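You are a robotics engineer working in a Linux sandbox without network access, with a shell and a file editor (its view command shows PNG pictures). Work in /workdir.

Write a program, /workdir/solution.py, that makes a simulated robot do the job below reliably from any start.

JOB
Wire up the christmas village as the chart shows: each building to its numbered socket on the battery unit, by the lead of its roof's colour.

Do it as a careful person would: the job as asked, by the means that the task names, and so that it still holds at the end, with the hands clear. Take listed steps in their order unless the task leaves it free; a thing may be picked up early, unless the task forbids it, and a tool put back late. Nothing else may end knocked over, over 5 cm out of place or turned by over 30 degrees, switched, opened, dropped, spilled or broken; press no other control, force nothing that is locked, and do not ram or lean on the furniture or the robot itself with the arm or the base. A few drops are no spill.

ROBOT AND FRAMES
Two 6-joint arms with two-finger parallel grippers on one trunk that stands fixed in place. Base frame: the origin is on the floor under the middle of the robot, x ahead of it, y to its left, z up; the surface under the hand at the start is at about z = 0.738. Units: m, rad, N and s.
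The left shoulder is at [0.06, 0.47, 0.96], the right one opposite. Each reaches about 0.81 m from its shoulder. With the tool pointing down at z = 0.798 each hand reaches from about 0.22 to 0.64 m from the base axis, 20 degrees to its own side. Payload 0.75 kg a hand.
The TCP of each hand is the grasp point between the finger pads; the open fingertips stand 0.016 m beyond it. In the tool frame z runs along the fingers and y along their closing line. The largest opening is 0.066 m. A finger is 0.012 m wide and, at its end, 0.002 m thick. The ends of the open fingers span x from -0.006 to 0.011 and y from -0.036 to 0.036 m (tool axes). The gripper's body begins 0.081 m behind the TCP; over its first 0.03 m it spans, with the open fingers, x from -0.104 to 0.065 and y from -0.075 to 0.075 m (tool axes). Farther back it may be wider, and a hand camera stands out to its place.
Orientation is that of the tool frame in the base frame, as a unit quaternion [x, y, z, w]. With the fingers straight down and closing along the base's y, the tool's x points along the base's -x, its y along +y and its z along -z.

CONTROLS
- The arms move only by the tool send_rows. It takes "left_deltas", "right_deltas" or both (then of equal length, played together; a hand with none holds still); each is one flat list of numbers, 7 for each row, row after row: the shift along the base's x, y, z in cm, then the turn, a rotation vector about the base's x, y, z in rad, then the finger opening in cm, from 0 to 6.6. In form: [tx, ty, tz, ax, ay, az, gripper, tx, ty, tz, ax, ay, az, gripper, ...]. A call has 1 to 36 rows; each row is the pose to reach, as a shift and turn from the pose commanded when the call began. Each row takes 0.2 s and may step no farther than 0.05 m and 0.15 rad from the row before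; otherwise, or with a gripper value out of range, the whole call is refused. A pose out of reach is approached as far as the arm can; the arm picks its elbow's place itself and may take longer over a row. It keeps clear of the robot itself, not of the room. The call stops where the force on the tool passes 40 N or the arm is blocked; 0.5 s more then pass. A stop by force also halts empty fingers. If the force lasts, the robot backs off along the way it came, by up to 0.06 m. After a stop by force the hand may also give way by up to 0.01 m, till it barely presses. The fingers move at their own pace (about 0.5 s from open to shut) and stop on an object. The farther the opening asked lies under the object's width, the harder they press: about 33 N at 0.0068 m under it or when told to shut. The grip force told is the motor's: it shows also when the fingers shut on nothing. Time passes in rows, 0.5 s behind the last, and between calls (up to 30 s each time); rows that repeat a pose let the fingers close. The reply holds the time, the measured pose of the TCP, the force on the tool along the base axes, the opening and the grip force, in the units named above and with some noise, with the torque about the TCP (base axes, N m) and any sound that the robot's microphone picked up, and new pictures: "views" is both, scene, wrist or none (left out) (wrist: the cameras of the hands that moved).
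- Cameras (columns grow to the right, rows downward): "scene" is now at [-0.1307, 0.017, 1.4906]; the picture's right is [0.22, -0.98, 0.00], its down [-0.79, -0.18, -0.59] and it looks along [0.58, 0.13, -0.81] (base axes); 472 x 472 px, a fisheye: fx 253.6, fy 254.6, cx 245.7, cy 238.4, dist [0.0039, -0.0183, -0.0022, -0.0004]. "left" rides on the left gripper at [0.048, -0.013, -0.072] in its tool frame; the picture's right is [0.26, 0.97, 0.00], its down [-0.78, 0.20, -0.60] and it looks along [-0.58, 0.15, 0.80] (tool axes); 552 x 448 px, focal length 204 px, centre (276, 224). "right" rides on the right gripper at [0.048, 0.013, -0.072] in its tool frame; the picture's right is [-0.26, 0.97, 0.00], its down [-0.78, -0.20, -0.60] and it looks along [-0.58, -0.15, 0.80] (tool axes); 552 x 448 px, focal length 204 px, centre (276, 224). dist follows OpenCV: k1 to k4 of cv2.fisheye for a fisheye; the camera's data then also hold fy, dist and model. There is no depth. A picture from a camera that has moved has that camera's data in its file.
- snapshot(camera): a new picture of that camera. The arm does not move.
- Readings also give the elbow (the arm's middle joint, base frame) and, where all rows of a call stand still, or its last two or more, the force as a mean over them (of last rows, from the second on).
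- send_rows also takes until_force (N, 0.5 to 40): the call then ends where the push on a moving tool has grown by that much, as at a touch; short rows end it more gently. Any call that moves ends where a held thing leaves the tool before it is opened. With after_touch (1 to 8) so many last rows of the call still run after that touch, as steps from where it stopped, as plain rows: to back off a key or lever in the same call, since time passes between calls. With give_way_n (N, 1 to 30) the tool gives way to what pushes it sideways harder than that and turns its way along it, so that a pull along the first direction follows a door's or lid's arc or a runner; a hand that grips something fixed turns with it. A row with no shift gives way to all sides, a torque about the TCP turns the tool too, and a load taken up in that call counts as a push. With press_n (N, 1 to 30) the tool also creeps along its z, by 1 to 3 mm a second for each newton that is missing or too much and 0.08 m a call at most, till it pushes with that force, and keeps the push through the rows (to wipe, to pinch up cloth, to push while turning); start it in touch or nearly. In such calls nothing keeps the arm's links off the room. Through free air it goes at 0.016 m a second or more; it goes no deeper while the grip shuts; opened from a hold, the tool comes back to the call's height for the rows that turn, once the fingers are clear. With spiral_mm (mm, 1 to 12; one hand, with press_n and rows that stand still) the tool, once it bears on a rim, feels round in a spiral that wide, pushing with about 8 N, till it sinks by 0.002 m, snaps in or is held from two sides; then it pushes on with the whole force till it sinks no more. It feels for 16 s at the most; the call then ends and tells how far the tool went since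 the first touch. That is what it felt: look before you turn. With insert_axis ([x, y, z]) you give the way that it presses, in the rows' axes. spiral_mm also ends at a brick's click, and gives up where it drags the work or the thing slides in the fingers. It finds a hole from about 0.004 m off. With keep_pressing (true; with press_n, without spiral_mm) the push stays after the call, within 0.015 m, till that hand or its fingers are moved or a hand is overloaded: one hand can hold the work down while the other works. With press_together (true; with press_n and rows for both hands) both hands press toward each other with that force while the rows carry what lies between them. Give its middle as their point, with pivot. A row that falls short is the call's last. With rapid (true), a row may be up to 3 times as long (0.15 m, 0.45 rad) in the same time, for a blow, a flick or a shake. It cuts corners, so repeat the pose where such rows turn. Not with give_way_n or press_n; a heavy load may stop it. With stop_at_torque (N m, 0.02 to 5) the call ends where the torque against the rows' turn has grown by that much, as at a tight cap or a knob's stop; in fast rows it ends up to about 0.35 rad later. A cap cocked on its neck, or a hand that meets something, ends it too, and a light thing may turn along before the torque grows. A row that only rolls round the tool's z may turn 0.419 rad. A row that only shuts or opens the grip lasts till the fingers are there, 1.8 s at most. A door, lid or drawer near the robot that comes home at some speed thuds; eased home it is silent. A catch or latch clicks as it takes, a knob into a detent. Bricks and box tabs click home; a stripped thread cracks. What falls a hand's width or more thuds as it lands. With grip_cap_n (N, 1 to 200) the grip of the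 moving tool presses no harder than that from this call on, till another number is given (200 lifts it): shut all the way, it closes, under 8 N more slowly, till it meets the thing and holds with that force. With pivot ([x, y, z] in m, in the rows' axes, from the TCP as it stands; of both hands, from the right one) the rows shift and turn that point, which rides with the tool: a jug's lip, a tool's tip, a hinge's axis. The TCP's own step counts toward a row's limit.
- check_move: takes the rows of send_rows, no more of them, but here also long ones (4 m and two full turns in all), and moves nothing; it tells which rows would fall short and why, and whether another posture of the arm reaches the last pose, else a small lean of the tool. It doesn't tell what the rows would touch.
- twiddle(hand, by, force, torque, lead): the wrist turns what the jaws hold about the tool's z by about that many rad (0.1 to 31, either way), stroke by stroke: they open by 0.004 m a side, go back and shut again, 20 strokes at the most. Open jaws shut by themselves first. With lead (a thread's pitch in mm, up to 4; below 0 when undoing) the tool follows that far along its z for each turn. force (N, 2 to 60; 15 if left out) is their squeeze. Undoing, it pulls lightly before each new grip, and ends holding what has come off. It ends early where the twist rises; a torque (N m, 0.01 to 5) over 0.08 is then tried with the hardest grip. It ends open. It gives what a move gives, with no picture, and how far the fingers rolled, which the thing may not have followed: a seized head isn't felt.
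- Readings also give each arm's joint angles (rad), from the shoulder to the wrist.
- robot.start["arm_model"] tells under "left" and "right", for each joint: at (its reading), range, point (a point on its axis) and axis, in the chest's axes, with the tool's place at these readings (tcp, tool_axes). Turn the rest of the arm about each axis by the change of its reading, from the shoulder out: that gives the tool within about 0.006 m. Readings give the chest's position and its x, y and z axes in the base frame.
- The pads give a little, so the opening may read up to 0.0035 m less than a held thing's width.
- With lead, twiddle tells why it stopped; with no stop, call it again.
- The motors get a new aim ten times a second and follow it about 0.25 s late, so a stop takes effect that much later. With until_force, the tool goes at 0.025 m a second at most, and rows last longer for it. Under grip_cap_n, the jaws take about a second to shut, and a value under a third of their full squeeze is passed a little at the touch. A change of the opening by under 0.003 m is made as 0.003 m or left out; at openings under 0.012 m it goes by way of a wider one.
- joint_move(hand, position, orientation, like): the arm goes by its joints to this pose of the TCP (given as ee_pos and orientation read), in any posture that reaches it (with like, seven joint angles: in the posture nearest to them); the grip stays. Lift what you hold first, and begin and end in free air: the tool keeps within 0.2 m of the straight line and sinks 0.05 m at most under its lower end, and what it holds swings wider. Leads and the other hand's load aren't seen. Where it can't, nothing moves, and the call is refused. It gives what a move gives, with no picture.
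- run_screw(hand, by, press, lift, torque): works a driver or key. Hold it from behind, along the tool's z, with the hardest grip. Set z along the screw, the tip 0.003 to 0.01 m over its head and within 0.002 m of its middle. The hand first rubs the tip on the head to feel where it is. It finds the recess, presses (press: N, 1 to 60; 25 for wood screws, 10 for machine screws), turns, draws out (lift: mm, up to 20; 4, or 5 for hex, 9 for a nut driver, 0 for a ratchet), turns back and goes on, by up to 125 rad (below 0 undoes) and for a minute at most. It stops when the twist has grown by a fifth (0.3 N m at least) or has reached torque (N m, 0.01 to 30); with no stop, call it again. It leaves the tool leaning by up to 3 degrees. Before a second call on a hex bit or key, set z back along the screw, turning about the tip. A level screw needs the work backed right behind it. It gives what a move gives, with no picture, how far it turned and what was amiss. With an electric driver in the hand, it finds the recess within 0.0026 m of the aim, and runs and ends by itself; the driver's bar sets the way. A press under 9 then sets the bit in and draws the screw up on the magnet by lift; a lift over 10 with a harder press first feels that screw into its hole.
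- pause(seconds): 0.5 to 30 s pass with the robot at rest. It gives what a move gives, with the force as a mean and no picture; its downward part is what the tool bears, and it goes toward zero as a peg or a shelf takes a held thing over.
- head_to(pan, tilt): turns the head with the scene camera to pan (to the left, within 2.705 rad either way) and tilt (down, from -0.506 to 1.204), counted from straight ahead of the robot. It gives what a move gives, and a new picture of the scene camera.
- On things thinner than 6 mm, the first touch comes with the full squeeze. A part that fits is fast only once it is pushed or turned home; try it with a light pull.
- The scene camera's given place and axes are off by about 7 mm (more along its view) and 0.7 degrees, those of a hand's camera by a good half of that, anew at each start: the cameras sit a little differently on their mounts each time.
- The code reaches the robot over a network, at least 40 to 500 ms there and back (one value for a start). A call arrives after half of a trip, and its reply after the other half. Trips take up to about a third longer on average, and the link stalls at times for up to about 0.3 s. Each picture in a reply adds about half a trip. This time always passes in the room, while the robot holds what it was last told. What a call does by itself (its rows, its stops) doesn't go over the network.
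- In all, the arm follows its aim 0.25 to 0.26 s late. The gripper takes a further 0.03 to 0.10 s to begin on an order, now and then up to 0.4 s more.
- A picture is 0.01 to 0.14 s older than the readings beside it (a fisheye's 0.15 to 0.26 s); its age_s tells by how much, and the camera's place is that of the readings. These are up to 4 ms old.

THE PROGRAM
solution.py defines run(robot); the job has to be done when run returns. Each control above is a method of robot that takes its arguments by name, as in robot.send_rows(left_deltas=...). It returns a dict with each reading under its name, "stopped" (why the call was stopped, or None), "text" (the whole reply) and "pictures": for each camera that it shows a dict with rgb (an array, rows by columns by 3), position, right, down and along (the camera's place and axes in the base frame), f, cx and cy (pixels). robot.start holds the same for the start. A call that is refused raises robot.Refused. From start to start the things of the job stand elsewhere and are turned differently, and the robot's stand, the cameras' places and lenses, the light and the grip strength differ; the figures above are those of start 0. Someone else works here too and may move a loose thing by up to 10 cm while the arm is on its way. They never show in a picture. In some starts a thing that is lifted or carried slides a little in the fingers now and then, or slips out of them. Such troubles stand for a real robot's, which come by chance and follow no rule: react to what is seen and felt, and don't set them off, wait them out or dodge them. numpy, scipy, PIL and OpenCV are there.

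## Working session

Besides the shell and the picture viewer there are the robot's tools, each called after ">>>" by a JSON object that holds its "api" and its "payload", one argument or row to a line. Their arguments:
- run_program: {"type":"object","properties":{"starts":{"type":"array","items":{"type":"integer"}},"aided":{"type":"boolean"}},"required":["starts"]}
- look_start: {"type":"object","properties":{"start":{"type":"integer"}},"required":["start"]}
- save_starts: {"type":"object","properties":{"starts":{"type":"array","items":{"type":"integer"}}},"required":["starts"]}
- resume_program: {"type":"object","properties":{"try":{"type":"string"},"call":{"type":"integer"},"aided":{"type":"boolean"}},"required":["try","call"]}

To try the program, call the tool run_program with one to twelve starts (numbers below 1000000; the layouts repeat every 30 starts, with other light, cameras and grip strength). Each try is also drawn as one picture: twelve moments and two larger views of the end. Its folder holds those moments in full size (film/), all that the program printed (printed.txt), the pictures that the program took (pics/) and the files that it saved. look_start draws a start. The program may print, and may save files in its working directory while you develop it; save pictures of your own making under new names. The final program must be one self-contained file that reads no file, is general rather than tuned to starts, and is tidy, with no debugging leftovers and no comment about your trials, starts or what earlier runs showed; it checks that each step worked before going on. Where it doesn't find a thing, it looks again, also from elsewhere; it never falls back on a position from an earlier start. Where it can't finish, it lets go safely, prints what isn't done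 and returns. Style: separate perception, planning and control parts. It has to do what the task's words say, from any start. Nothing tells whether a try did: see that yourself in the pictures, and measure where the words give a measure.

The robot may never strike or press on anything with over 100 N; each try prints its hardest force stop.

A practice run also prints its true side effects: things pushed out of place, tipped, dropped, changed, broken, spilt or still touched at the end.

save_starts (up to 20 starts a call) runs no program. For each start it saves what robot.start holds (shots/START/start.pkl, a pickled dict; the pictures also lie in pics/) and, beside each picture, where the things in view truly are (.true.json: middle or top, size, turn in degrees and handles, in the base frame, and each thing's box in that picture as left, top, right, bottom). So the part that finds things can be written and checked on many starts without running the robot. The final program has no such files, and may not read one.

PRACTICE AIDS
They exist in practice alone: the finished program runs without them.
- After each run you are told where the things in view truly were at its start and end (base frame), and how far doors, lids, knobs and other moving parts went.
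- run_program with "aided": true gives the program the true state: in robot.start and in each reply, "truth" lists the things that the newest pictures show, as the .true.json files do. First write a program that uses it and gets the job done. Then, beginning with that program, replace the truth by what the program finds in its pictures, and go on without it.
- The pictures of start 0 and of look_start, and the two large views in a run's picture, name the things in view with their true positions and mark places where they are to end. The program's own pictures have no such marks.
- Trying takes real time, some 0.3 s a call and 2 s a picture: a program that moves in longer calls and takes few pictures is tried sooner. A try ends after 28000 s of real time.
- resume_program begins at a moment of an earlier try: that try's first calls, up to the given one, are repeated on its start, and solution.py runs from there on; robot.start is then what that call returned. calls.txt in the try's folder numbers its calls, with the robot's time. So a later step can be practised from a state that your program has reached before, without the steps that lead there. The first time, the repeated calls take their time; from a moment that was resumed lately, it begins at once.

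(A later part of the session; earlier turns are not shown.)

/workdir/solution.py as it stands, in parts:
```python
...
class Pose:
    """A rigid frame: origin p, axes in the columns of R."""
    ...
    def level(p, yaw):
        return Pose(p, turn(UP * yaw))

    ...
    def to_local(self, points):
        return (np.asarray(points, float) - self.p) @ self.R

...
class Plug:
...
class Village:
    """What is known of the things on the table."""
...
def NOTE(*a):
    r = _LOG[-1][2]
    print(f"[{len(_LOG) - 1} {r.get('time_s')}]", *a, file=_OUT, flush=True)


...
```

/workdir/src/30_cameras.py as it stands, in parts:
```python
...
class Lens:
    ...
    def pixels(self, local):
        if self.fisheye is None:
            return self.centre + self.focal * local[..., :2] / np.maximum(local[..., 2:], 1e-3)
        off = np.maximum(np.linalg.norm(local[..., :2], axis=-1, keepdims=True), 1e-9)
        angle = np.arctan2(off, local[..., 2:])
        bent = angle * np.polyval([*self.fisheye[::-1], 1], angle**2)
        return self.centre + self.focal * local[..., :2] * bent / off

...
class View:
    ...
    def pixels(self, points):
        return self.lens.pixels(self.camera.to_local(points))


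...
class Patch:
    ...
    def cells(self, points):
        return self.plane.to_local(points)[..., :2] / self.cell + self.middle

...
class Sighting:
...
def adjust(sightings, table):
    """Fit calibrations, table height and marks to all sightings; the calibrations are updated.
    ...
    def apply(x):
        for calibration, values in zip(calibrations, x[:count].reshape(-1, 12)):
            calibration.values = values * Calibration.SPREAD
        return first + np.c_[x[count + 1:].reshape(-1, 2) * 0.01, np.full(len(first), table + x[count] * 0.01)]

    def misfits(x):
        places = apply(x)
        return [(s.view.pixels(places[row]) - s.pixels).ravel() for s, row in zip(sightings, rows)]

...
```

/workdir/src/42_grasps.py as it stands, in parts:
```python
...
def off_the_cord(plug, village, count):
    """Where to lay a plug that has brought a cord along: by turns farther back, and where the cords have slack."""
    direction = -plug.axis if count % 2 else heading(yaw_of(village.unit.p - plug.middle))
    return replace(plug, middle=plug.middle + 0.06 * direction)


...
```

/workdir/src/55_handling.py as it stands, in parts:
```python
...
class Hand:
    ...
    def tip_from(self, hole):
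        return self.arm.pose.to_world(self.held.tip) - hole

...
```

```bash
cd /workdir; ls; ls src dev; wc -l src/*.py; cat dev/build.sh; grep -n "misfits" src/*.py; grep -n "cells" src/*.py; grep -n "snags\|off_the_cord" src/*.py
```

```text
dev
pics
runs
shots
solution.py
src
start0
dev:
S.py
T.png
__pycache__
aims.py
all.py
base.py
body.py
build.sh
cal4.pkl
calib.pkl
calib.py
calstudy.py
cam.py
circ.txt
cramp.py
crop.py
db.pkl
e.py
e1.py
e2.py
ed.py
ent.py
faces.pkl
faces.py
fit.py
hardset.py
kv.py
l017_0.pkl
l017_1.pkl
l017_2.pkl
l017_3.pkl
l019_0.pkl
l019_1.pkl
lab.py
lay.pkl
lint.py
mkdb.py
mklay.py
mkset.py
mont.py
mont2.py
moved.py
mv.py
note.py
over.py
over2.py
over3.py
over4.py
pic.py
plan.py
plugfit.py
pluglab.py
plugset.py
plugshow.py
plugtest.py
push.py
resume.py
seq.py
set
src_022
st.py
stands.py
sum.py
t.py
t2.py
tail.py
top.py
tr.py
trials.py
v
wd.py
wd2.pkl
wd2.py
x1.py
x2.py
x3.py
x4.py

src:
00_header.py
10_geometry.py
20_model.py
30_cameras.py
32_unit.py
33_buildings.py
34_plugs.py
34z_cords.py
35_sockets.py
40_planning.py
42_grasps.py
50_control.py
55_handling.py
58_survey.py
60_job.py
    18 src/00_header.py
   162 src/10_geometry.py
   171 src/20_model.py
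   213 src/30_cameras.py
   100 src/32_unit.py
    84 src/33_buildings.py
   184 src/34_plugs.py
    54 src/34z_cords.py
    65 src/35_sockets.py
   134 src/40_planning.py
   217 src/42_grasps.py
   173 src/50_control.py
   311 src/55_handling.py
   221 src/58_survey.py
   100 src/60_job.py
  2207 total
#!/bin/bash
# build.sh [final]
cd /workdir
python3 - "$@" <<'P'
import glob,sys,re
s="\n\n".join(open(f).read() for f in sorted(glob.glob('src/*.py')))
if 'final' in sys.argv:
    s="".join(l for l in s.splitlines(True) if not re.match(r'\s*(NOTE|KEEP)\(',l))
else: s+=open('dev/tail.py').read()
compile(s,'solution.py','exec');open('solution.py','w').write(s);print(len(s.splitlines()),'lines')
P
src/30_cameras.py:205:    def misfits(x):
src/30_cameras.py:210:    best = least_squares(lambda x: np.concatenate(misfits(x) + [x[:count + 1]]), start,
src/30_cameras.py:213:            np.array([np.sqrt(np.mean(m**2)) for m in misfits(best)]))
src/58_survey.py:94:        self.village.table, marks, misfits = adjust(self.sightings, self.village.table)
src/58_survey.py:95:        NOTE("fit", len(misfits), np.percentile(misfits, [50, 90, 100]))
src/30_cameras.py:146:    def place(self, cells):
src/30_cameras.py:147:        return self.plane.p + (np.asarray(cells) - self.middle) * self.cell @ self.plane.R[:, :2].T
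src/30_cameras.py:149:    def cells(self, points):
src/30_cameras.py:153:        """The x and y of a square of cells about its middle, in axes turned by yaw."""
src/30_cameras.py:160:    """The normalised correlation of a pattern with an image, at each of the image's cells."""
src/30_cameras.py:172:    """The cells of the local maxima, best first."""
src/30_cameras.py:174:    cells = np.argwhere((score >= highest) & (score > least))
src/30_cameras.py:175:    return cells[np.argsort(-score[tuple(cells.T)])]
src/34z_cords.py:6:    """The cells that differ in hue from the table, or lie on a thin line that is brighter and more colourful."""
src/34z_cords.py:34:    """Which cells of a held plug's portrait show another cord over it, or its own cord close beside it."""
src/42_grasps.py:187:def off_the_cord(plug, village, count):
src/55_handling.py:23:        self.snags = Counter()              # how often a cord has come along with a plug of each colour
src/55_handling.py:76:            self.snags[plug.colour] += 1
src/55_handling.py:77:            self.origin = off_the_cord(plug, self.village, self.snags[plug.colour])
```

```bash
cd /workdir; sed -n 130,213p src/30_cameras.py; sed -n 80,110p src/58_survey.py; grep -n "\.cells(" src/*.py; sed -n 170,217p src/42_grasps.py; sed -n 1,120p src/55_handling.py
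```

```text
def sample(image, pixels, border=cv2.BORDER_REPLICATE):
    """The image's values at a two-dimensional array of pixels."""
    return cv2.remap(image, np.clip(pixels, -9, 9999).astype(np.float32), None, cv2.INTER_LINEAR, borderMode=border)


class Patch:
    """A view laid flat onto a plane: rows run along the plane's x, columns along its y."""

    def __init__(self, view, plane, half_x, half_y, cell):
        self.plane, self.cell = plane, cell
        self.middle = np.round(np.array([half_x, half_y]) / cell).astype(int)
        self.points = self.place(np.moveaxis(np.indices(2 * self.middle + 1), 0, -1))
        pixels = view.pixels(self.points)
        self.rgb = sample(view.rgb, pixels)
        self.seen = sample(view.free, pixels, cv2.BORDER_CONSTANT) > 0

    def place(self, cells):
        return self.plane.p + (np.asarray(cells) - self.middle) * self.cell @ self.plane.R[:, :2].T

    def cells(self, points):
        return self.plane.to_local(points)[..., :2] / self.cell + self.middle

    def stencil(self, radius, yaw=0.0):
        """The x and y of a square of cells about its middle, in axes turned by yaw."""
        n = int(np.ceil(radius / self.cell))
        x, y = np.mgrid[-n:n + 1, -n:n + 1] * self.cell
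        return x * np.cos(yaw) + y * np.sin(yaw), y * np.cos(yaw) - x * np.sin(yaw)


def likeness(image, pattern):
    """The normalised correlation of a pattern with an image, at each of the image's cells."""
    padded = np.pad(image, [(n // 2, n // 2) for n in pattern.shape], mode="edge")
    return cv2.matchTemplate(padded.astype(np.float32), pattern.astype(np.float32), cv2.TM_CCOEFF_NORMED)


def mean_over(image, shape):
    """The image's mean over a shape that is laid on each cell."""
    return cv2.filter2D(image.astype(np.float32), -1, (shape / shape.sum()).astype(np.float32),
                        borderType=cv2.BORDER_REPLICATE)


def peaks(score, least, apart):
    """The cells of the local maxima, best first."""
    highest = cv2.dilate(score, np.ones((2 * apart + 1,) * 2, np.uint8))
    cells = np.argwhere((score >= highest) & (score > least))
    return cells[np.argsort(-score[tuple(cells.T)])]


@dataclass
class Sighting:
    """Where a view shows some named marks that lie at one height over the table."""
    view: View
    names: list
    height: float
    places: np.ndarray

    def __post_init__(self):
        self.pixels = self.view.pixels(self.places)


def adjust(sightings, table):
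    """Fit calibrations, table height and marks to all sightings; the calibrations are updated.

    Returns the table's height, the marks' places by name, and each sighting's misfit in pixels.
    """
    calibrations = list(dict.fromkeys(s.view.calibration for s in sightings))
    marks = {name: np.r_[place[:2], s.height] for s in sightings for name, place in zip(s.names, s.places)}
    rows = [[list(marks).index(name) for name in s.names] for s in sightings]
    first, count = np.array(list(marks.values())), 12 * len(calibrations)

    def apply(x):
        for calibration, values in zip(calibrations, x[:count].reshape(-1, 12)):
            calibration.values = values * Calibration.SPREAD
        return first + np.c_[x[count + 1:].reshape(-1, 2) * 0.01, np.full(len(first), table + x[count] * 0.01)]

    def misfits(x):
        places = apply(x)
        return [(s.view.pixels(places[row]) - s.pixels).ravel() for s, row in zip(sightings, rows)]

    start = np.concatenate([c.values / Calibration.SPREAD for c in calibrations] + [np.zeros(1 + 2 * len(first))])
    best = least_squares(lambda x: np.concatenate(misfits(x) + [x[:count + 1]]), start,
                         loss="soft_l1", f_scale=1.0, xtol=1e-5, ftol=1e-5).x
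    return (table + best[count] * 0.01, dict(zip(marks, apply(best))),
            np.array([np.sqrt(np.mean(m**2)) for m in misfits(best)]))
            for posture in varied(postures, hand.arm.posture, 11):
                with suppress(Setback):
                    hand.go(posture)
                    view = hand.arm.look()
                    KEEP("cal", view)
                    sightings += filter(None, [sight_unit(view, self.village.unit)])
            if len(sightings) >= 7:
                break
        if len(sightings) < 4:
            raise Setback(f"the {hand.arm.hand} camera can't make out the battery unit")
        self.sightings += sightings
        self.fit()

    def fit(self):
        self.village.table, marks, misfits = adjust(self.sightings, self.village.table)
        NOTE("fit", len(misfits), np.percentile(misfits, [50, 90, 100]))
        self.village.unit = unit_from_marks(marks)
        return marks

    def buildings_about(self, place, hand=None):
        place = np.r_[place[:2], self.village.table + BASE_HEIGHT]
        view = self.look_at(spread_about(place + [0.01, 0, 0.03], 0.07, 0.15, 0.03),
                            looking_down((-30, -15, 0, 15, 30), (50, 60)), (0.28, 0.33), hand)
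        KEEP("houses", view)
        return [seen for seen in (find_buildings(view, place, 0.15, 0.3) if view else [])
                if np.linalg.norm(seen.frame.p - view.camera.p) < 0.45]

    def look_for_buildings(self, place, hand=None):
        found = self.buildings_about(place, hand)
        if found:
            view = found[0].view
                plug, sprung = (Plug(origin.colour, place, heading(yaw_of(place - root) + share * bend), 1.0)
                                for share in (1, 0.8))
                for option in self.grasps(plug, [grasp]):
                    taking = min((other.cost for other in taker.grasps(sprung, PLUGGING_GRASPS[:1])), default=20)
                    cost = toil + 1.5 * abs(bend) + option.cost + taking
                    best = min(best, (cost, plug, option), key=lambda entry: entry[0])
        return best[1:]


def cost_from(posture, option):
    return option.cost + 0.6 * effort(posture, option.posture)


def cheapest(options, posture):
    return min(options, key=lambda option: cost_from(posture, option), default=None)


def off_the_cord(plug, village, count):
    """Where to lay a plug that has brought a cord along: by turns farther back, and where the cords have slack."""
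    direction = -plug.axis if count % 2 else heading(yaw_of(village.unit.p - plug.middle))
    return replace(plug, middle=plug.middle + 0.06 * direction)


def inner_first(plugs, socket):
    """A lead's plugs, first the one on the socket's side: its cord won't be drawn across the other."""
    across = np.cross(UP, sum(plug.axis for plug in plugs))
    across *= np.sign(across @ (socket.p - np.mean([plug.middle for plug in plugs], 0)))
    return sorted(plugs, key=lambda plug: -plug.middle @ across)


def working_order(village):
    """One side of the table after the other, each from its farthest lead on, so that few cords fall on loose plugs."""
    def turn_of(colour):
        return village.side(colour), -max((plug.middle[0] for plug in village.plugs(colour, LIKELY)), default=0)

    return [End(colour, at_unit) for colour, at_unit in product(sorted(village.buildings, key=turn_of), (False, True))]


def next_end(pending, village, arms):
    """The first of these ends whose plug won't stand in the way to a building that still needs its own."""
    def difficulty(end, seated):
        return min(PlugPlanner(arm, replace(village, seated=seated)).difficulty(end) for arm in arms)

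    def in_the_way(end):
        return any(difficulty(other, village.seated | {end}) > max(3, difficulty(other, village.seated) + 1)
                   for other in pending if not other.at_unit)

    return next(end for end in pending if not (end.at_unit and in_the_way(end)))
# ----------------------------------------------------------------------------
# Control: one hand at work
# ----------------------------------------------------------------------------

# Where the pin is while the hole is looked at: before, over and beside it. The last three are for when cords hide it.
SIGHTING_STATIONS = [(0.04, 0.06, 0), (0, 0.045, 0), (0, 0.012, 0), (0.015, 0.03, 0), (0, 0.06, 0.02), (0, 0.06, -0.02)]
SLEEVE_AT = 0.018                           # from a plug's middle
PINCH_DEPTH = 0.0185                        # so far below a sleeve a held pin would end when the fingertips pinch it
CORD_CELLS = 18                             # how much of a held plug's portrait a cord covers at least
TUG = 3.2                                   # N; more than friction shows while the hand rises
HARDEST_PUSH = 31                           # N; one step more still stays under the robot's own limit
RIGHTING = 2000                             # N for each metre that the pushing hand has drifted


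class Hand:
    """Looks at things with one arm, takes plugs, lays them down and plugs them in."""

    def __init__(self, arm, village):
        self.arm, self.village = arm, village
        self.planner = PlugPlanner(arm, village)
        self.grasp = self.held = self.origin = None       # the held plug: in the tool's frame, and as it lay
        self.parked = False
        self.snags = Counter()              # how often a cord has come along with a plug of each colour
        self.middles_seen = [0.0]           # where, between the fingers, the camera has shown held plugs

    def go(self, posture):
        path = self.planner.route(posture, self.held)
        if path is None:
            raise Setback(f"there is no clear way for the {self.arm.hand} arm")
        self.parked = False
        self.arm.travel(path)
        NOTE(" go", self.arm.hand, len(path), np.round(np.degrees(posture)))

    def begin(self, option):
        self.planner.tried.append(option.posture)
        self.go(option.posture)

    def park(self):
        if not self.parked:
            self.go(self.planner.rest_posture())
            self.parked = True

    def look_at(self, points, directions, distances):
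        """A view of all these points, or None."""
        postures = self.planner.viewpoints(points, directions, distances)
        if not postures:
            return None
        self.go(min(postures, key=lambda q: effort(q, self.arm.posture)))
        if self.arm.opening != WIDE_OPEN:
            self.arm.grip(WIDE_OPEN)
        return self.arm.look()

    def pick(self, plug, option):
        arm, grasp, crossed = self.arm, option.move, False
        NOTE("PICK", arm.hand, plug, np.degrees([grasp.dip, grasp.skew, grasp.lean]), option.cost)
        arm.grip(grasp.opening)
        self.begin(option)
        if self.village.lying(plug):
            plug, crossed = self.come_down_on(plug, grasp)
        else:
            for up in (JUST_OVER, 0.004, 0):
                arm.glide(grasp.pose(plug, 0, up), 0.006)
        arm.grip(0)
        NOTE("  shut", arm.reading("grip_width"), arm.reading("finger_force"), np.round((arm.pose.p - grasp.pose(plug).p) * 1e3, 1))
        if not arm.holds_plug():
            KEEP("miss", arm.look(), plug=plug)
            raise Setback(f"the fingers did not get the {plug.colour} plug alone")
        self.grasp = Grasp(np.arctan2(-arm.pose.R[2, 2], arm.pose.R[2, 0]), 0, grasp.sense)
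        self.held, self.origin = self.grasp.held(plug.colour), plug
        if crossed and self.planner.can_slide(plug, grasp, 0.035):
            arm.glide(grasp.pose(plug, 0.035, 0.008), 0.006)
        arm.glide(grasp.way(plug)[0])
        view = arm.look()
        self.check_grip(view)
        if self.carries_cord(view):
            self.snags[plug.colour] += 1
            self.origin = off_the_cord(plug, self.village, self.snags[plug.colour])
            raise Setback(f"a cord has come along with the {plug.colour} plug")

    def carries_cord(self, view):
        """Whether a cord shows at the held plug, and stays there as the hand moves aside."""
        arm = self.arm
        suspect = cords_on(view, self.held.carried(arm.pose))
        if suspect.sum() > CORD_CELLS:
            _, across, along = arm.pose.R.T
            arm.glide(arm.pose.shifted(-0.015 * np.sign(across[0]) * across - 0.018 * along))
            view = arm.look()
            NOTE("  SUSPECT", suspect.sum())
            suspect = (mean_over(suspect, np.ones((3, 3))) > 0.1) & cords_on(view, self.held.carried(arm.pose))
            NOTE("  then", suspect.sum())
        return suspect.sum() > CORD_CELLS

    def come_down_on(self, plug, grasp):
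        """Set the open fingers down round a lying plug; gives that as last seen, and whether cords cross it."""
        arm = self.arm
        view = arm.look()
        found = refind_plug(view, plug)
        KEEP("pick", view, plug=plug, found=found)
        if found is None:
            raise Setback(f"the {plug.colour} plug is not where it was seen")
        cords = cords_beside(view, Pose.level(found.middle + 0.004 * UP, yaw_of(grasp.sense * found.axis)))
        back = self.planner.run_up(found, grasp, cords)
        NOTE("  SHOVEL" if back else "  refound", back, np.round((found.middle - plug.middle) * 1e3, 1), round(found.score, 2), np.round(cords[::3] * 1e3))
        arm.glide(grasp.pose(found, back, JUST_OVER))
        plug = refind_plug(arm.look(), found) or found
        if back:
            arm.touch_down(grasp.pose(plug, back), 0.005)
            rest = arm.pose.p[2] - grasp.pose(plug).p[2]
            arm.glide(grasp.pose(plug, 0, rest + 0.003), 0.004)
            arm.touch_down(grasp.pose(plug, 0, rest), 0.003)
        else:
            arm.touch_down(grasp.pose(plug), 0.005)
        return plug, np.any(abs(cords) < PLUG_HALF)

    def check_grip(self, view):
        if not self.arm.holds_plug():
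            KEEP("lost", view)
            raise Setback(f"the {self.held.colour} plug slipped")
        self.held = held_plug(view, self.arm.mount, self.held)
        self.middles_seen.append(self.held.middle[1])
```

```bash
cd /workdir/dev && python - <<'P'
import re
p='../src/30_cameras.py'
s=open(p).read()
s=s.replace('''    def cells(self, points):
        return self.plane.to_local(points)[..., :2] / self.cell + self.middle

''','')
s=s.replace('''    Returns the table's height, the marks' places by name, and each sighting's misfit in pixels.
''','''    Returns the table's height and the marks' places by name.
''')
s=s.replace('''    return (table + best[count] * 0.01, dict(zip(marks, apply(best))),
            np.array([np.sqrt(np.mean(m**2)) for m in misfits(best)]))
''','''    return table + best[count] * 0.01, dict(zip(marks, apply(best)))
''')
open(p,'w').write(s)
p='../src/58_survey.py'
s=open(p).read()
s=s.replace('''        self.village.table, marks, misfits = adjust(self.sightings, self.village.table)
        NOTE("fit", len(misfits), np.percentile(misfits, [50, 90, 100]))
''','''        self.village.table, marks = adjust(self.sightings, self.village.table)
''')
open(p,'w').write(s)
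P
grep -n "adjust(\|\.cells" ../src/*.py; ./build.sh final && python lint.py; grep -n "NOTE\|KEEP\|_tilt\|truth\|open(" ../solution.py; cat lint.py
```

```text
../src/30_cameras.py:187:def adjust(sightings, table):
../src/58_survey.py:94:        self.village.table, marks = adjust(self.sightings, self.village.table)
2186 lines
undefined set()
unused set()
long []
"""names used but never defined; defined but never used"""
import ast,builtins,re,sys
src=open('/workdir/solution.py').read().split('# ---- development')[0];t=ast.parse(src)
defs={n.id for n in ast.walk(t) if isinstance(n,ast.Name) and isinstance(n.ctx,ast.Store)}|{n.name for n in ast.walk(t) if isinstance(n,(ast.FunctionDef,ast.ClassDef,ast.ExceptHandler))}|{n.arg for n in ast.walk(t) if isinstance(n,ast.arg)}|{(n.asname or n.name) for n in ast.walk(t) if isinstance(n,ast.alias)}
used={n.id for n in ast.walk(t) if isinstance(n,ast.Name) and isinstance(n.ctx,ast.Load)}
attrs={n.attr for n in ast.walk(t) if isinstance(n,ast.Attribute) and isinstance(n.ctx,ast.Load)}
print('undefined',used-defs-set(dir(builtins)));print('unused',defs-used-attrs-{None,'_','run'}-{d for d in defs if d and d.startswith('__')})
print('long',[i+1 for i,l in enumerate(src.splitlines()) if len(l)>120 and not re.match(r'\s*(NOTE|KEEP)',l)])
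```

```bash
cd /workdir; sed -n 1,20p solution.py; grep -n "^class Hand" solution.py; sed -n '/    def check_grip/,$p' solution.py
```

```text
"""Wire up the christmas village as its chart shows.

The head camera finds the battery unit. Each arm then calibrates its joints and its camera on
the unit's markings, and the hand cameras read the chart and find the buildings and the plugs.
Every lead goes into its building first and into its numbered socket afterwards.

Parts: geometry, models, perception, planning, control, the job. Units: m, rad, N.
"""
from collections import Counter
from contextlib import suppress
from dataclasses import dataclass, field, replace
from functools import cached_property, lru_cache, partial
from itertools import combinations, product

import cv2
import numpy as np
from scipy.optimize import least_squares
from scipy.spatial.transform import Rotation


1608:class Hand:
    def check_grip(self, view):
        if not self.arm.holds_plug():
            raise Setback(f"the {self.held.colour} plug slipped")
        self.held = held_plug(view, self.arm.mount, self.held)
        self.middles_seen.append(self.held.middle[1])
        self.held.middle[1] = np.median(self.middles_seen)

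    def lay(self, taker):
        """Put the held plug down where that hand can take it."""
        arm = self.arm
        plug, option = self.planner.laying(self.origin, self.grasp, taker.planner)
        if plug is None:
            raise Setback("there is no room to lay the plug down")
        self.begin(option)
        arm.glide(option.move.pose(plug, 0, JUST_OVER))
        arm.touch_down(option.move.pose(plug), 0.005)
        self.village.loose.insert(0, plug)
        self.let_go()
        return plug

    def let_go(self):
        arm = self.arm
        arm.bear(0)
        arm.grip(RELEASE_OPENING)
        self.held = None
        self.withdraw()

    def withdraw(self):
        """Draw the fingers back from under any cord; among other cords the hand first rises, unless one tugs at it."""
        arm = self.arm
        for pose in self.planner.way_up() if self.held or self.planner.hemmed_in() else []:
            arm.glide(pose)
            if arm.reading("mean force")[2] < -TUG:
                break
        arm.glide(arm.pose.shifted(0.025 * UP - 0.05 * arm.pose.R[:, 2]))

    def recover(self):
        """After a setback: put down what is held, get clear of the work, and shun the move that failed."""
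        self.planner.failed += self.planner.tried[-1:]
        with suppress(Setback):
            if self.held and self.arm.holds_plug():
                if self.arm.pose.R[2, 0] < 0:
                    self.withdraw()
                self.lay(self)
                return
        with suppress(Setback):
            if not self.parked:
                self.let_go()

    def plug_in(self, end):
        arm = self.arm
        insertion, view = self.approach(end)
        hole = self.close_in(insertion, self.village.socket(end).p, view)
        arm.snapped = False
        for ahead in (-0.0014, -0.0034, 0.001):
            if self.enter(insertion, hole + ahead * heading(insertion.azimuth)):
                break
            arm.bear(0)
            arm.glide(arm.pose.shifted(0.008 * UP), 0.004)
            self.check_grip(arm.look())
        else:
            raise Setback("the pin did not find the socket")
        self.seat(insertion, hole)
        self.let_go()
        view = arm.look()
        if not (arm.snapped or plug_stands_in(view, hole, end.colour)) or shows_empty(view, hole):
            raise Setback("the plug did not stay in its socket")
        self.village.seated.add(end)
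        if not arm.snapped:
            self.village.unsnapped.add(end)

    def approach(self, end):
        """Bring the plug before its socket, also if that has been moved; gives the insertion and a view."""
        for _ in range(3):
            option = cheapest(self.planner.insertions(self.held, self.village.socket(end), 1.15), self.arm.posture)
            if option is None:
                break
            self.begin(option)
            view = self.arm.look()
            if follow_socket(view, self.village, end) < 2 * NOTABLE_SHIFT:
                return option.move, view
        raise Setback(f"the {self.arm.hand} hand can't bring the plug to its socket")

    def close_in(self, insertion, hole, view):
        """Bring the pin near the hole, looking at both on the way; gives the hole's place."""
        arm, rays, level = self.arm, [], hole[2]
        across = heading(insertion.azimuth + np.pi / 2)
        for count, (back, up, aside) in enumerate(SIGHTING_STATIONS):
            if count:
                arm.glide(insertion.pose(self.held, hole + aside * across, back, up))
                view = arm.look()
            self.check_grip(view)
            seen = sight_hole(view, hole, 0.007 if rays else 0.014)
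            if seen is not None:
                rays.append((view.camera.p, seen))
                hole = crossing(rays, level)
            if count >= 2 and len(rays) >= 2:
                break
        if not rays:
            raise Setback("the socket is not to be seen")
        if count > 2:
            arm.glide(insertion.pose(self.held, hole, 0, 0.03))
            arm.glide(insertion.pose(self.held, hole, 0, 0.012))
        return hole

    def tip_from(self, hole):
        return self.arm.pose.to_world(self.held.tip) - hole

    def enter(self, insertion, hole):
        """Set the pin on the hole and work it in; tells whether it has gone in."""
        arm = self.arm
        for up in (0.007, 0.0045, 0.003, 0.003, 0.003):
            arm.glide(insertion.pose(self.held, hole, 0, up), 0.002)
            if up <= 0.003 and np.hypot(*self.tip_from(hole)[:2]) < 0.0007:
                break
        if np.hypot(*self.tip_from(hole)[:2]) > 0.006:
            raise Setback("something holds the hand back")
        for up in (0, -0.002, -0.004):
            arm.glide(insertion.pose(self.held, hole, 0, up), 0.0015)
            if self.tip_from(hole)[2] - up > 0.0012:
                break
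        touched = self.tip_from(hole)[2]
        for push in (4, 6.5, 9, 9):
            arm.bear(push, 0.002)
            if self.tip_from(hole)[2] < max(-0.0032, touched - 0.003):
                break
        entered = self.tip_from(hole)[2] < max(-0.0022, touched - 0.002)
        return entered

    def seat(self, insertion, hole):
        """Push the plug till it snaps home; if it slides in the fingers or jams, press on its shoulder."""
        arm = self.arm
        with suppress(Setback):
            self.push(0.008)
        self.held = self.grasp.held(self.held.colour)
        if not arm.snapped:
            with suppress(Setback):
                arm.grip(RELEASE_OPENING)
                self.press_shoulder(insertion, Plug(self.held.colour, hole + HALF_SEATED * UP, -UP))
        for beyond in (0.001, 0.001, 0.004, -0.003, 0.002, 0):
            with suppress(Setback):
                plug = None if arm.snapped else self.look_over(insertion, hole)
                if plug is None:
                    return
                self.press_shoulder(insertion, plug, beyond)

    def press_shoulder(self, insertion, plug, beyond=0.0):
        """Pinch a standing plug's sleeve, bring that over its pin (or so far beyond), and push."""
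        arm, sleeve = self.arm, plug.middle - SLEEVE_AT * plug.axis
        for pace in (0.006, 0.002, 0.002):
            arm.glide(insertion.pose(self.held, sleeve, 0, -PINCH_DEPTH), pace)
        arm.grip(0)
        shift = (plug.tip - sleeve) * [0.9, 0.9, 0] + beyond * heading(insertion.azimuth)
        if np.linalg.norm(shift) > 0.0025:
            upright = arm.pose.shifted(shift)
            for _ in range(2):
                arm.glide(upright, 0.002)
        if arm.reading("grip_width") > 0.0006:
            self.push(0.016)

    def look_over(self, insertion, hole):
        """Let go of a plug that stands in a socket, and look at it on the way up; gives it as it leans, or None."""
        arm, views = self.arm, []
        arm.grip(RELEASE_OPENING)
        for up in (0.005, 0.022, 0.04):
            arm.glide(insertion.pose(self.held, hole, 0, up), 0.006)
            views.append(arm.look())
        plug = standing_plug(views, hole, self.held.colour)
        return None if plug.score < 0.2 or shows_empty(views[-1], hole) else plug

    def push(self, depth):
        """Push down ever harder, without drifting aside, till the plug snaps in or the hand has sunk so far."""
        arm, start = self.arm, self.arm.pose.p
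        for push in range(5, 36, 3):
            drift = arm.pose.p - start
            if arm.snapped or drift[2] < -depth or arm.reading("mean force")[2] > HARDEST_PUSH:
                break
            arm.bear(push, aside=np.clip(-RIGHTING * drift * [1, 1, 0], -5, 5))
        arm.bear(0)


# ----------------------------------------------------------------------------
# Control: looking round
# ----------------------------------------------------------------------------

# Where to look first for leads: ahead of the battery unit, and out to either side of it.
LEAD_PLACES = [(0.03, 0.19), (-0.11, 0.17), (-0.12, 0.03), (-0.1, 0.31), (-0.22, 0.17)]


def spread_about(middle, half_x, half_y, half_z=0.0):
    return middle + np.array(list(product((-1, 0, 1), repeat=3))) * [half_x, half_y, half_z]


class Survey:
    """Takes the cameras to the things and keeps the picture of the village up to date."""

    def __init__(self, robot, hands, village):
        self.robot, self.hands, self.village = robot, hands, village
        self.sightings, self.buildings_seen = [], []

    def use(self, hand):
        """Only one arm is over the table at a time."""
        for other in self.hands.values():
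            if other is not hand:
                other.park()
        return hand

    def look_at(self, points, directions, distances, hand=None):
        """A view of the points by this hand, else by the nearer one if it can; None if there is none."""
        nearer_first = sorted(self.hands.values(), key=lambda hand: -SIDE[hand.arm.hand] * points[:, 1].mean()
                              - (0 if hand.parked else 0.1))
        for hand in [hand] if hand else nearer_first:
            with suppress(Setback):
                if view := self.use(hand).look_at(points, directions, distances):
                    return view
        return None

    def first_look(self):
        village = self.village
        self.find_unit()
        for name in ("right", "left"):
            hand = self.use(self.hands[name])
            self.calibrate(hand)
            for aside in (0.36, 0.2, 0.02):
                self.look_for_buildings(village.unit.p + [0.15, SIDE[name] * aside, 0], hand)
        for ahead, aside in product((0.2, 0.1, 0.28), (0.44, 0.28, 0.1, -0.1, -0.28, -0.44)):
            if len({seen.colour for seen in self.buildings_seen}) < len(COLOURS):
                self.look_for_buildings(village.unit.p + [ahead, aside, 0])
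        marks = self.fit()
        for colour in {seen.colour for seen in self.buildings_seen}:
            yaw = np.median([seen.frame.yaw for seen in self.buildings_seen if seen.colour == colour])
            village.buildings[colour] = Pose.level(marks[colour], yaw)
        village.face = np.median([unit_face(sighting.view, village.unit) for sighting in self.sightings
                                  if sighting.height == UNIT_HEIGHT], 0)
        if not village.buildings:
            raise Setback("no building was found")
        self.read_chart()
        for side, (ahead, aside) in product((1, -1), LEAD_PLACES):
            colours = [colour for colour in village.buildings if village.side(colour) == side]
            if any(len(village.plugs(colour, SURE)) < 2 for colour in colours):
                self.look_for_plugs(village.unit.p + [ahead, side * aside, 0])

    def find_unit(self):
        self.use(None)
        for pan, tilt in ((0.0, 0.9), (0.4, 0.8), (-0.4, 0.8)):
            self.robot.head_to(pan=pan, tilt=tilt)
            view = View(self.robot.snapshot(camera="scene")["pictures"]["scene"])
            self.village.unit = find_unit_roughly(view, self.village.table)
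            if self.village.unit:
                return
        raise Setback("the battery unit was not found")

    def calibrate(self, hand):
        """Look at the unit's markings from many sides, to learn the errors of an arm and its camera."""
        corners = self.village.unit.to_world(list(product((-0.05, 0.02), np.linspace(-0.125, 0.125, 6), [0])))
        sightings = []
        for distances in ((0.17, 0.22, 0.28), (0.25, 0.32)):
            postures = hand.planner.viewpoints(corners, looking_down(range(0, 360, 30), (42, 58, 75)), distances, True)
            for posture in varied(postures, hand.arm.posture, 11):
                with suppress(Setback):
                    hand.go(posture)
                    view = hand.arm.look()
                    sightings += filter(None, [sight_unit(view, self.village.unit)])
            if len(sightings) >= 7:
                break
        if len(sightings) < 4:
            raise Setback(f"the {hand.arm.hand} camera can't make out the battery unit")
        self.sightings += sightings
        self.fit()

    def fit(self):
        self.village.table, marks = adjust(self.sightings, self.village.table)
        self.village.unit = unit_from_marks(marks)
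        return marks

    def buildings_about(self, place, hand=None):
        place = np.r_[place[:2], self.village.table + BASE_HEIGHT]
        view = self.look_at(spread_about(place + [0.01, 0, 0.03], 0.07, 0.15, 0.03),
                            looking_down((-30, -15, 0, 15, 30), (50, 60)), (0.28, 0.33), hand)
        return [seen for seen in (find_buildings(view, place, 0.15, 0.3) if view else [])
                if np.linalg.norm(seen.frame.p - view.camera.p) < 0.45]

    def look_for_buildings(self, place, hand=None):
        found = self.buildings_about(place, hand)
        if found:
            view = found[0].view
            self.buildings_seen += found
            self.sightings.append(Sighting(view, [seen.colour for seen in found], BASE_HEIGHT,
                                           np.array([seen.frame.p for seen in found])))
            view.calibration.white = np.median([seen.white for seen in self.buildings_seen
                                                if seen.view.calibration is view.calibration], 0)

    def look_down_on(self, place, half=0.05, distances=(0.21, 0.26)):
        return self.look_at(spread_about(np.r_[place[:2], self.village.table], half, half),
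                            looking_down(range(0, 360, 60), (75,)) + [-UP], distances)

    def look_again(self, end):
        """Make sure of the places of the battery unit and of an end's building, which may have been moved."""
        village, sockets = self.village, socket_places()
        view = self.look_down_on(village.unit.p, 0.1, (0.28, 0.33))
        found = view and locate_unit(view, village.face, village.unit, 0.12, 0.6)
        if found and np.abs(found.to_world(sockets) - village.unit.to_world(sockets)).max() > NOTABLE_SHIFT:
            village.unit = found
        for seen in [] if end.at_unit else self.buildings_about(village.socket(end).p):
            if seen.colour == end.colour and np.linalg.norm(seen.frame.p - village.socket(end).p) > NOTABLE_SHIFT:
                village.buildings[end.colour] = seen.frame

    def check_connections(self):
        """Look at all the sockets once more; gives the ends whose plugs have come out."""
        village, unseen, empty = self.village, set(self.village.seated), set()
        for end in sorted(unseen, key=lambda end: -village.socket(end).p[1]):
            view = end in unseen and self.look_at(spread_about(village.socket(end).p, 0.03, 0.1, 0.02),
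                                                  looking_down((-30, 0, 30), (55, 65)), (0.27, 0.31))
            for other in list(unseen) if view else []:
                hole = village.socket(other).p
                if in_plain_sight(view, hole):
                    unseen.remove(other)
                    if shows_empty(view, hole) and not plug_stands_in(view, hole, other.colour):
                        empty.add(other)
        village.seated -= empty
        village.unsnapped -= empty
        return empty

    def read_chart(self):
        village = self.village
        middle = np.mean([frame.p for frame in village.buildings.values()], 0) + [0.24, 0, 0.13]
        for aside, up in product((0, 0.15, -0.15), (0, 0.06)):
            view = self.look_at(spread_about(middle + [0, aside, up], 0.02, 0.2, 0.12),
                                looking_down((-20, 0, 20), (30, 38)), (0.42, 0.48))
            village.chart = view and read_chart(view, middle + [0, aside, 0])
            if village.chart:
                return
        raise Setback("the chart could not be read")

    def look_for_plugs(self, place, colour=None):
        """Look down on a place, for this colour also under cords; plugs that no longer show are marked as gone."""
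        village = self.village
        view = self.look_down_on(place)
        if view is None:
            return []
        found = find_plugs(view, village)
        if colour and not any(plug.colour == colour and plug.score > SURE for plug in found):
            found += [replace(plug, score=min(plug.score, SURE))
                      for plug in find_plugs(unveiled(view, colour), village) if plug.colour == colour]
        for plug in village.loose:
            if in_plain_sight(view, plug.middle):
                plug.score = 0.0
        former, cords = village.cords, cords_below(view, village.table)
        village.cords = np.vstack([former[~in_plain_sight(view, former)], cords[in_plain_sight(view, cords)]])
        fair = [plug for plug in found if plug.score > 2 * LIKELY]
        village.loose = fair + [plug for plug in village.loose if not any(
            other.colour == plug.colour and (not plug.score or np.linalg.norm(other.middle - plug.middle) < 0.025)
            for other in fair)]
        return found

    def inspect(self, plug):
        """Look from three sides at what seems to be a plug; gives it as it lies or hangs, or None."""
        points, views = spread_about(plug.middle + 0.02 * unit(plug.seen_from - plug.middle), 0.035, 0.035, 0.03), []
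        for azimuth in (0, 120, 240):
            directions = looking_down((azimuth - 25, azimuth, azimuth + 25), (64, 72))
            views += filter(None, [self.look_at(points, directions, (0.18, 0.22, 0.26))])
        if len(views) < 2:
            return None
        found = plug_in_space(views, plug)
        if found.score > LIKELY and all(block.distance(found.middle) > 0.004 for block in self.village.uprights()):
            return self.village.lying(found) or found
        return None

    def find_lead(self, colour, warily):
        """The loose plugs of a colour: looked for where they last were, then all over the table."""
        village, refuted = self.village, []
        known = village.plugs(colour)
        likely = known[0].middle if known else village.unit.p + [-0.06, 0.18 * village.side(colour), 0]
        grid = [village.unit.p + [x, y, 0] for x, y in product((-0.13, 0.03, 0.13), np.arange(-0.45, 0.46, 0.15))]
        places, doubtful = [likely] + sorted(grid, key=lambda place: np.linalg.norm(place - likely)), []
        for count, place in enumerate(places, 1):
            plugs = [plug for plug in self.look_for_plugs(place, colour) if plug.colour == colour]
            if not warily and any(plug.score > SURE for plug in plugs):
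                return [plug for plug in plugs if plug.score > SURE]
            doubtful = sorted(doubtful + [replace(plug) for plug in plugs], key=lambda plug: plug.score)
            worth_a_look = FAINT if count in (8, 15, len(places)) else 2 * LIKELY
            while doubtful and doubtful[-1].score > worth_a_look and len(refuted) < count:
                plug = doubtful.pop()
                if all(np.linalg.norm(plug.middle - other) > 0.015 for other in refuted):
                    if found := self.inspect(plug):
                        return [found]
                    refuted.append(plug.middle)
        raise Setback(f"no loose {colour} plug was found")


# ----------------------------------------------------------------------------
# The job
# ----------------------------------------------------------------------------

MOST_FAILURES, MOST_FAILURES_IN_ALL = 6, 16         # for one end, and for the whole job


class Job:
    def __init__(self, robot):
        self.village = Village()
        self.arms = {name: Arm(robot, name) for name in SIDE}
        self.hands = {name: Hand(arm, self.village) for name, arm in self.arms.items()}
        self.survey = Survey(robot, self.hands, self.village)
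        self.troubles = {}                  # what last went wrong at each end

    def run(self):
        try:
            self.survey.first_look()
            self.wire_up()
            if self.survey.check_connections():
                self.wire_up()
        except Setback as setback:
            print(f"Stopped: {setback}.")
        finally:
            self.clear_hands()
        self.report()

    def wire_up(self):
        """Make all connections; one that has failed three times waits for the others."""
        order, failures = working_order(self.village), Counter()
        while sum(failures.values()) < MOST_FAILURES_IN_ALL:
            pending = [end for end in order if end not in self.village.seated and failures[end] < MOST_FAILURES]
            if not pending:
                return
            end = next_end(sorted(pending, key=lambda end: failures[end] // 3), self.village, self.arms.values())
            try:
                self.connect(end, warily=failures[end] > 0)
            except Setback as setback:
                failures[end] += 1
                self.troubles[end] = str(setback)
                for hand in self.hands.values():
                    hand.recover()
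            for hand in self.hands.values():
                hand.planner.tried.clear()

    def connect(self, end, warily):
        """Take a plug and put it in; one that no hand can take for that is first laid otherwise."""
        if warily:
            self.survey.look_again(end)
        socket, laid = self.village.socket(end), None
        takers = [hand for hand in self.hands.values() if hand.planner.difficulty(end) < np.inf]
        for _ in range(3 if takers else 0):
            plugs = inner_first(self.survey.find_lead(end.colour, warily and not laid), socket)
            if laid:
                plugs.sort(key=lambda plug: np.linalg.norm(plug.middle - laid.middle))
            for plug in plugs:
                lies = self.village.lying(plug)
                if lies and (hand := self.take(plug, lambda planner: planner.grasps_for(plug, socket))):
                    return hand.plug_in(end)
                if hand := self.take(plug, lambda planner: planner.moving_grasps(plug, warily)):
                    laid = hand.lay(hand if hand in takers else takers[0])
                    break
            else:
                break
        raise Setback("the plug or its socket is out of reach")

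    def take(self, plug, grasps):
        """Pick up a plug by the best grasp that the hands' planners offer; gives the hand that has it, or None."""
        choices = [(hand, option) for hand in self.hands.values() for option in grasps(hand.planner)]
        if not choices:
            return None
        hand, option = min(choices, key=lambda choice: choice[1].cost)
        plug.score = 0.0
        self.survey.use(hand).pick(plug, option)
        return hand

    def clear_hands(self):
        for hand, _ in product(self.hands.values(), range(2)):
            try:
                if hand.held:
                    hand.recover()
                hand.park()
            except Setback:
                hand.recover()

    def report(self):
        village = self.village
        for end in (End(colour, at_unit) for colour, at_unit in product(COLOURS, (False, True))):
            if end not in village.seated:
                print(f"Not done: the {end} ({self.troubles.get(end, 'not begun')}).")
            elif end in village.unsnapped:
                print(f"Not done: the {end} (the plug stands in its socket, but has not snapped home).")
        print(f"{len(village.seated - village.unsnapped)} of {2 * SOCKETS} plugs are home in their sockets.")


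def run(robot):
    Job(robot).run()
```

```bash
cd /workdir; python - <<'P'
import re
L=open('solution.py').read().splitlines()
for i in range(len(L)-1):
    m=re.match(r'(\s*)(\w+) = ',L[i])
    if m and L[i+1]==f"{m.group(1)}return {m.group(2)}": print(i+1,L[i],'|',L[i+1])
P
grep -n -A3 "entered = " src/55_handling.py; python -m pyflakes solution.py 2>&1 | head; python - <<'P'
import ast
src=open('/workdir/solution.py').read();t=ast.parse(src)
# locals assigned but never read, args never read
for f in ast.walk(t):
    if isinstance(f,ast.FunctionDef):
        st={n.id for n in ast.walk(f) if isinstance(n,ast.Name) and isinstance(n.ctx,ast.Store)}|{a.arg for a in f.args.args}
        ld={n.id for n in ast.walk(f) if isinstance(n,ast.Name) and isinstance(n.ctx,ast.Load)}
        d=st-ld-{'_','self','cls'}
        if d: print(f.name,f.lineno,d)
P
```

```text
1826         entered = self.tip_from(hole)[2] < max(-0.0022, touched - 0.002) |         return entered
251:        entered = self.tip_from(hole)[2] < max(-0.0022, touched - 0.002)
252-        NOTE("  ENTER", entered, push, round(touched * 1e3, 1), np.round(self.tip_from(hole) @ turn(UP * insertion.azimuth) * 1e3, 1), _tilt(self))
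253-        KEEP("entered", None, hole=hole, held=self.held, pose=arm.pose, arm=arm.hand, azimuth=insertion.azimuth)
254-        return entered
python3.13: No module named pyflakes
```

```bash
cd /workdir; python - <<'P'
p='src/55_handling.py'
s=open(p).read()
s=s.replace('''        entered = self.tip_from(hole)[2] < max(-0.0022, touched - 0.002)
        NOTE("  ENTER", entered, push,''','''        NOTE("  ENTER", self.tip_from(hole)[2] < max(-0.0022, touched - 0.002), push,''')
s=s.replace('''        return entered
''','''        return self.tip_from(hole)[2] < max(-0.0022, touched - 0.002)
''')
open(p,'w').write(s)
P
cd dev; ./build.sh final && python lint.py; cd ..; python -c "
import solution as S, numpy as np
v=S.Village(); v.unit=S.Pose.level(np.array([0.4,0,0.77]),0.0)
p=S.Plug('red',np.array([0.3,0.2,0.745]),np.array([1.,0,0]),1.0)
print(S.off_the_cord(p,v,1),S.off_the_cord(p,v,2))
"; rm -rf __pycache__; md5sum solution.py
```

```text
2185 lines
undefined set()
unused set()
long []
Plug(colour='red', middle=array([0.24 , 0.2  , 0.745]), axis=array([1., 0., 0.]), score=1.0) Plug(colour='red', middle=array([0.32683282, 0.14633437, 0.745     ]), axis=array([1., 0., 0.]), score=1.0)
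04b6a977f9d606a219b144bb65d3a40c  solution.py
```

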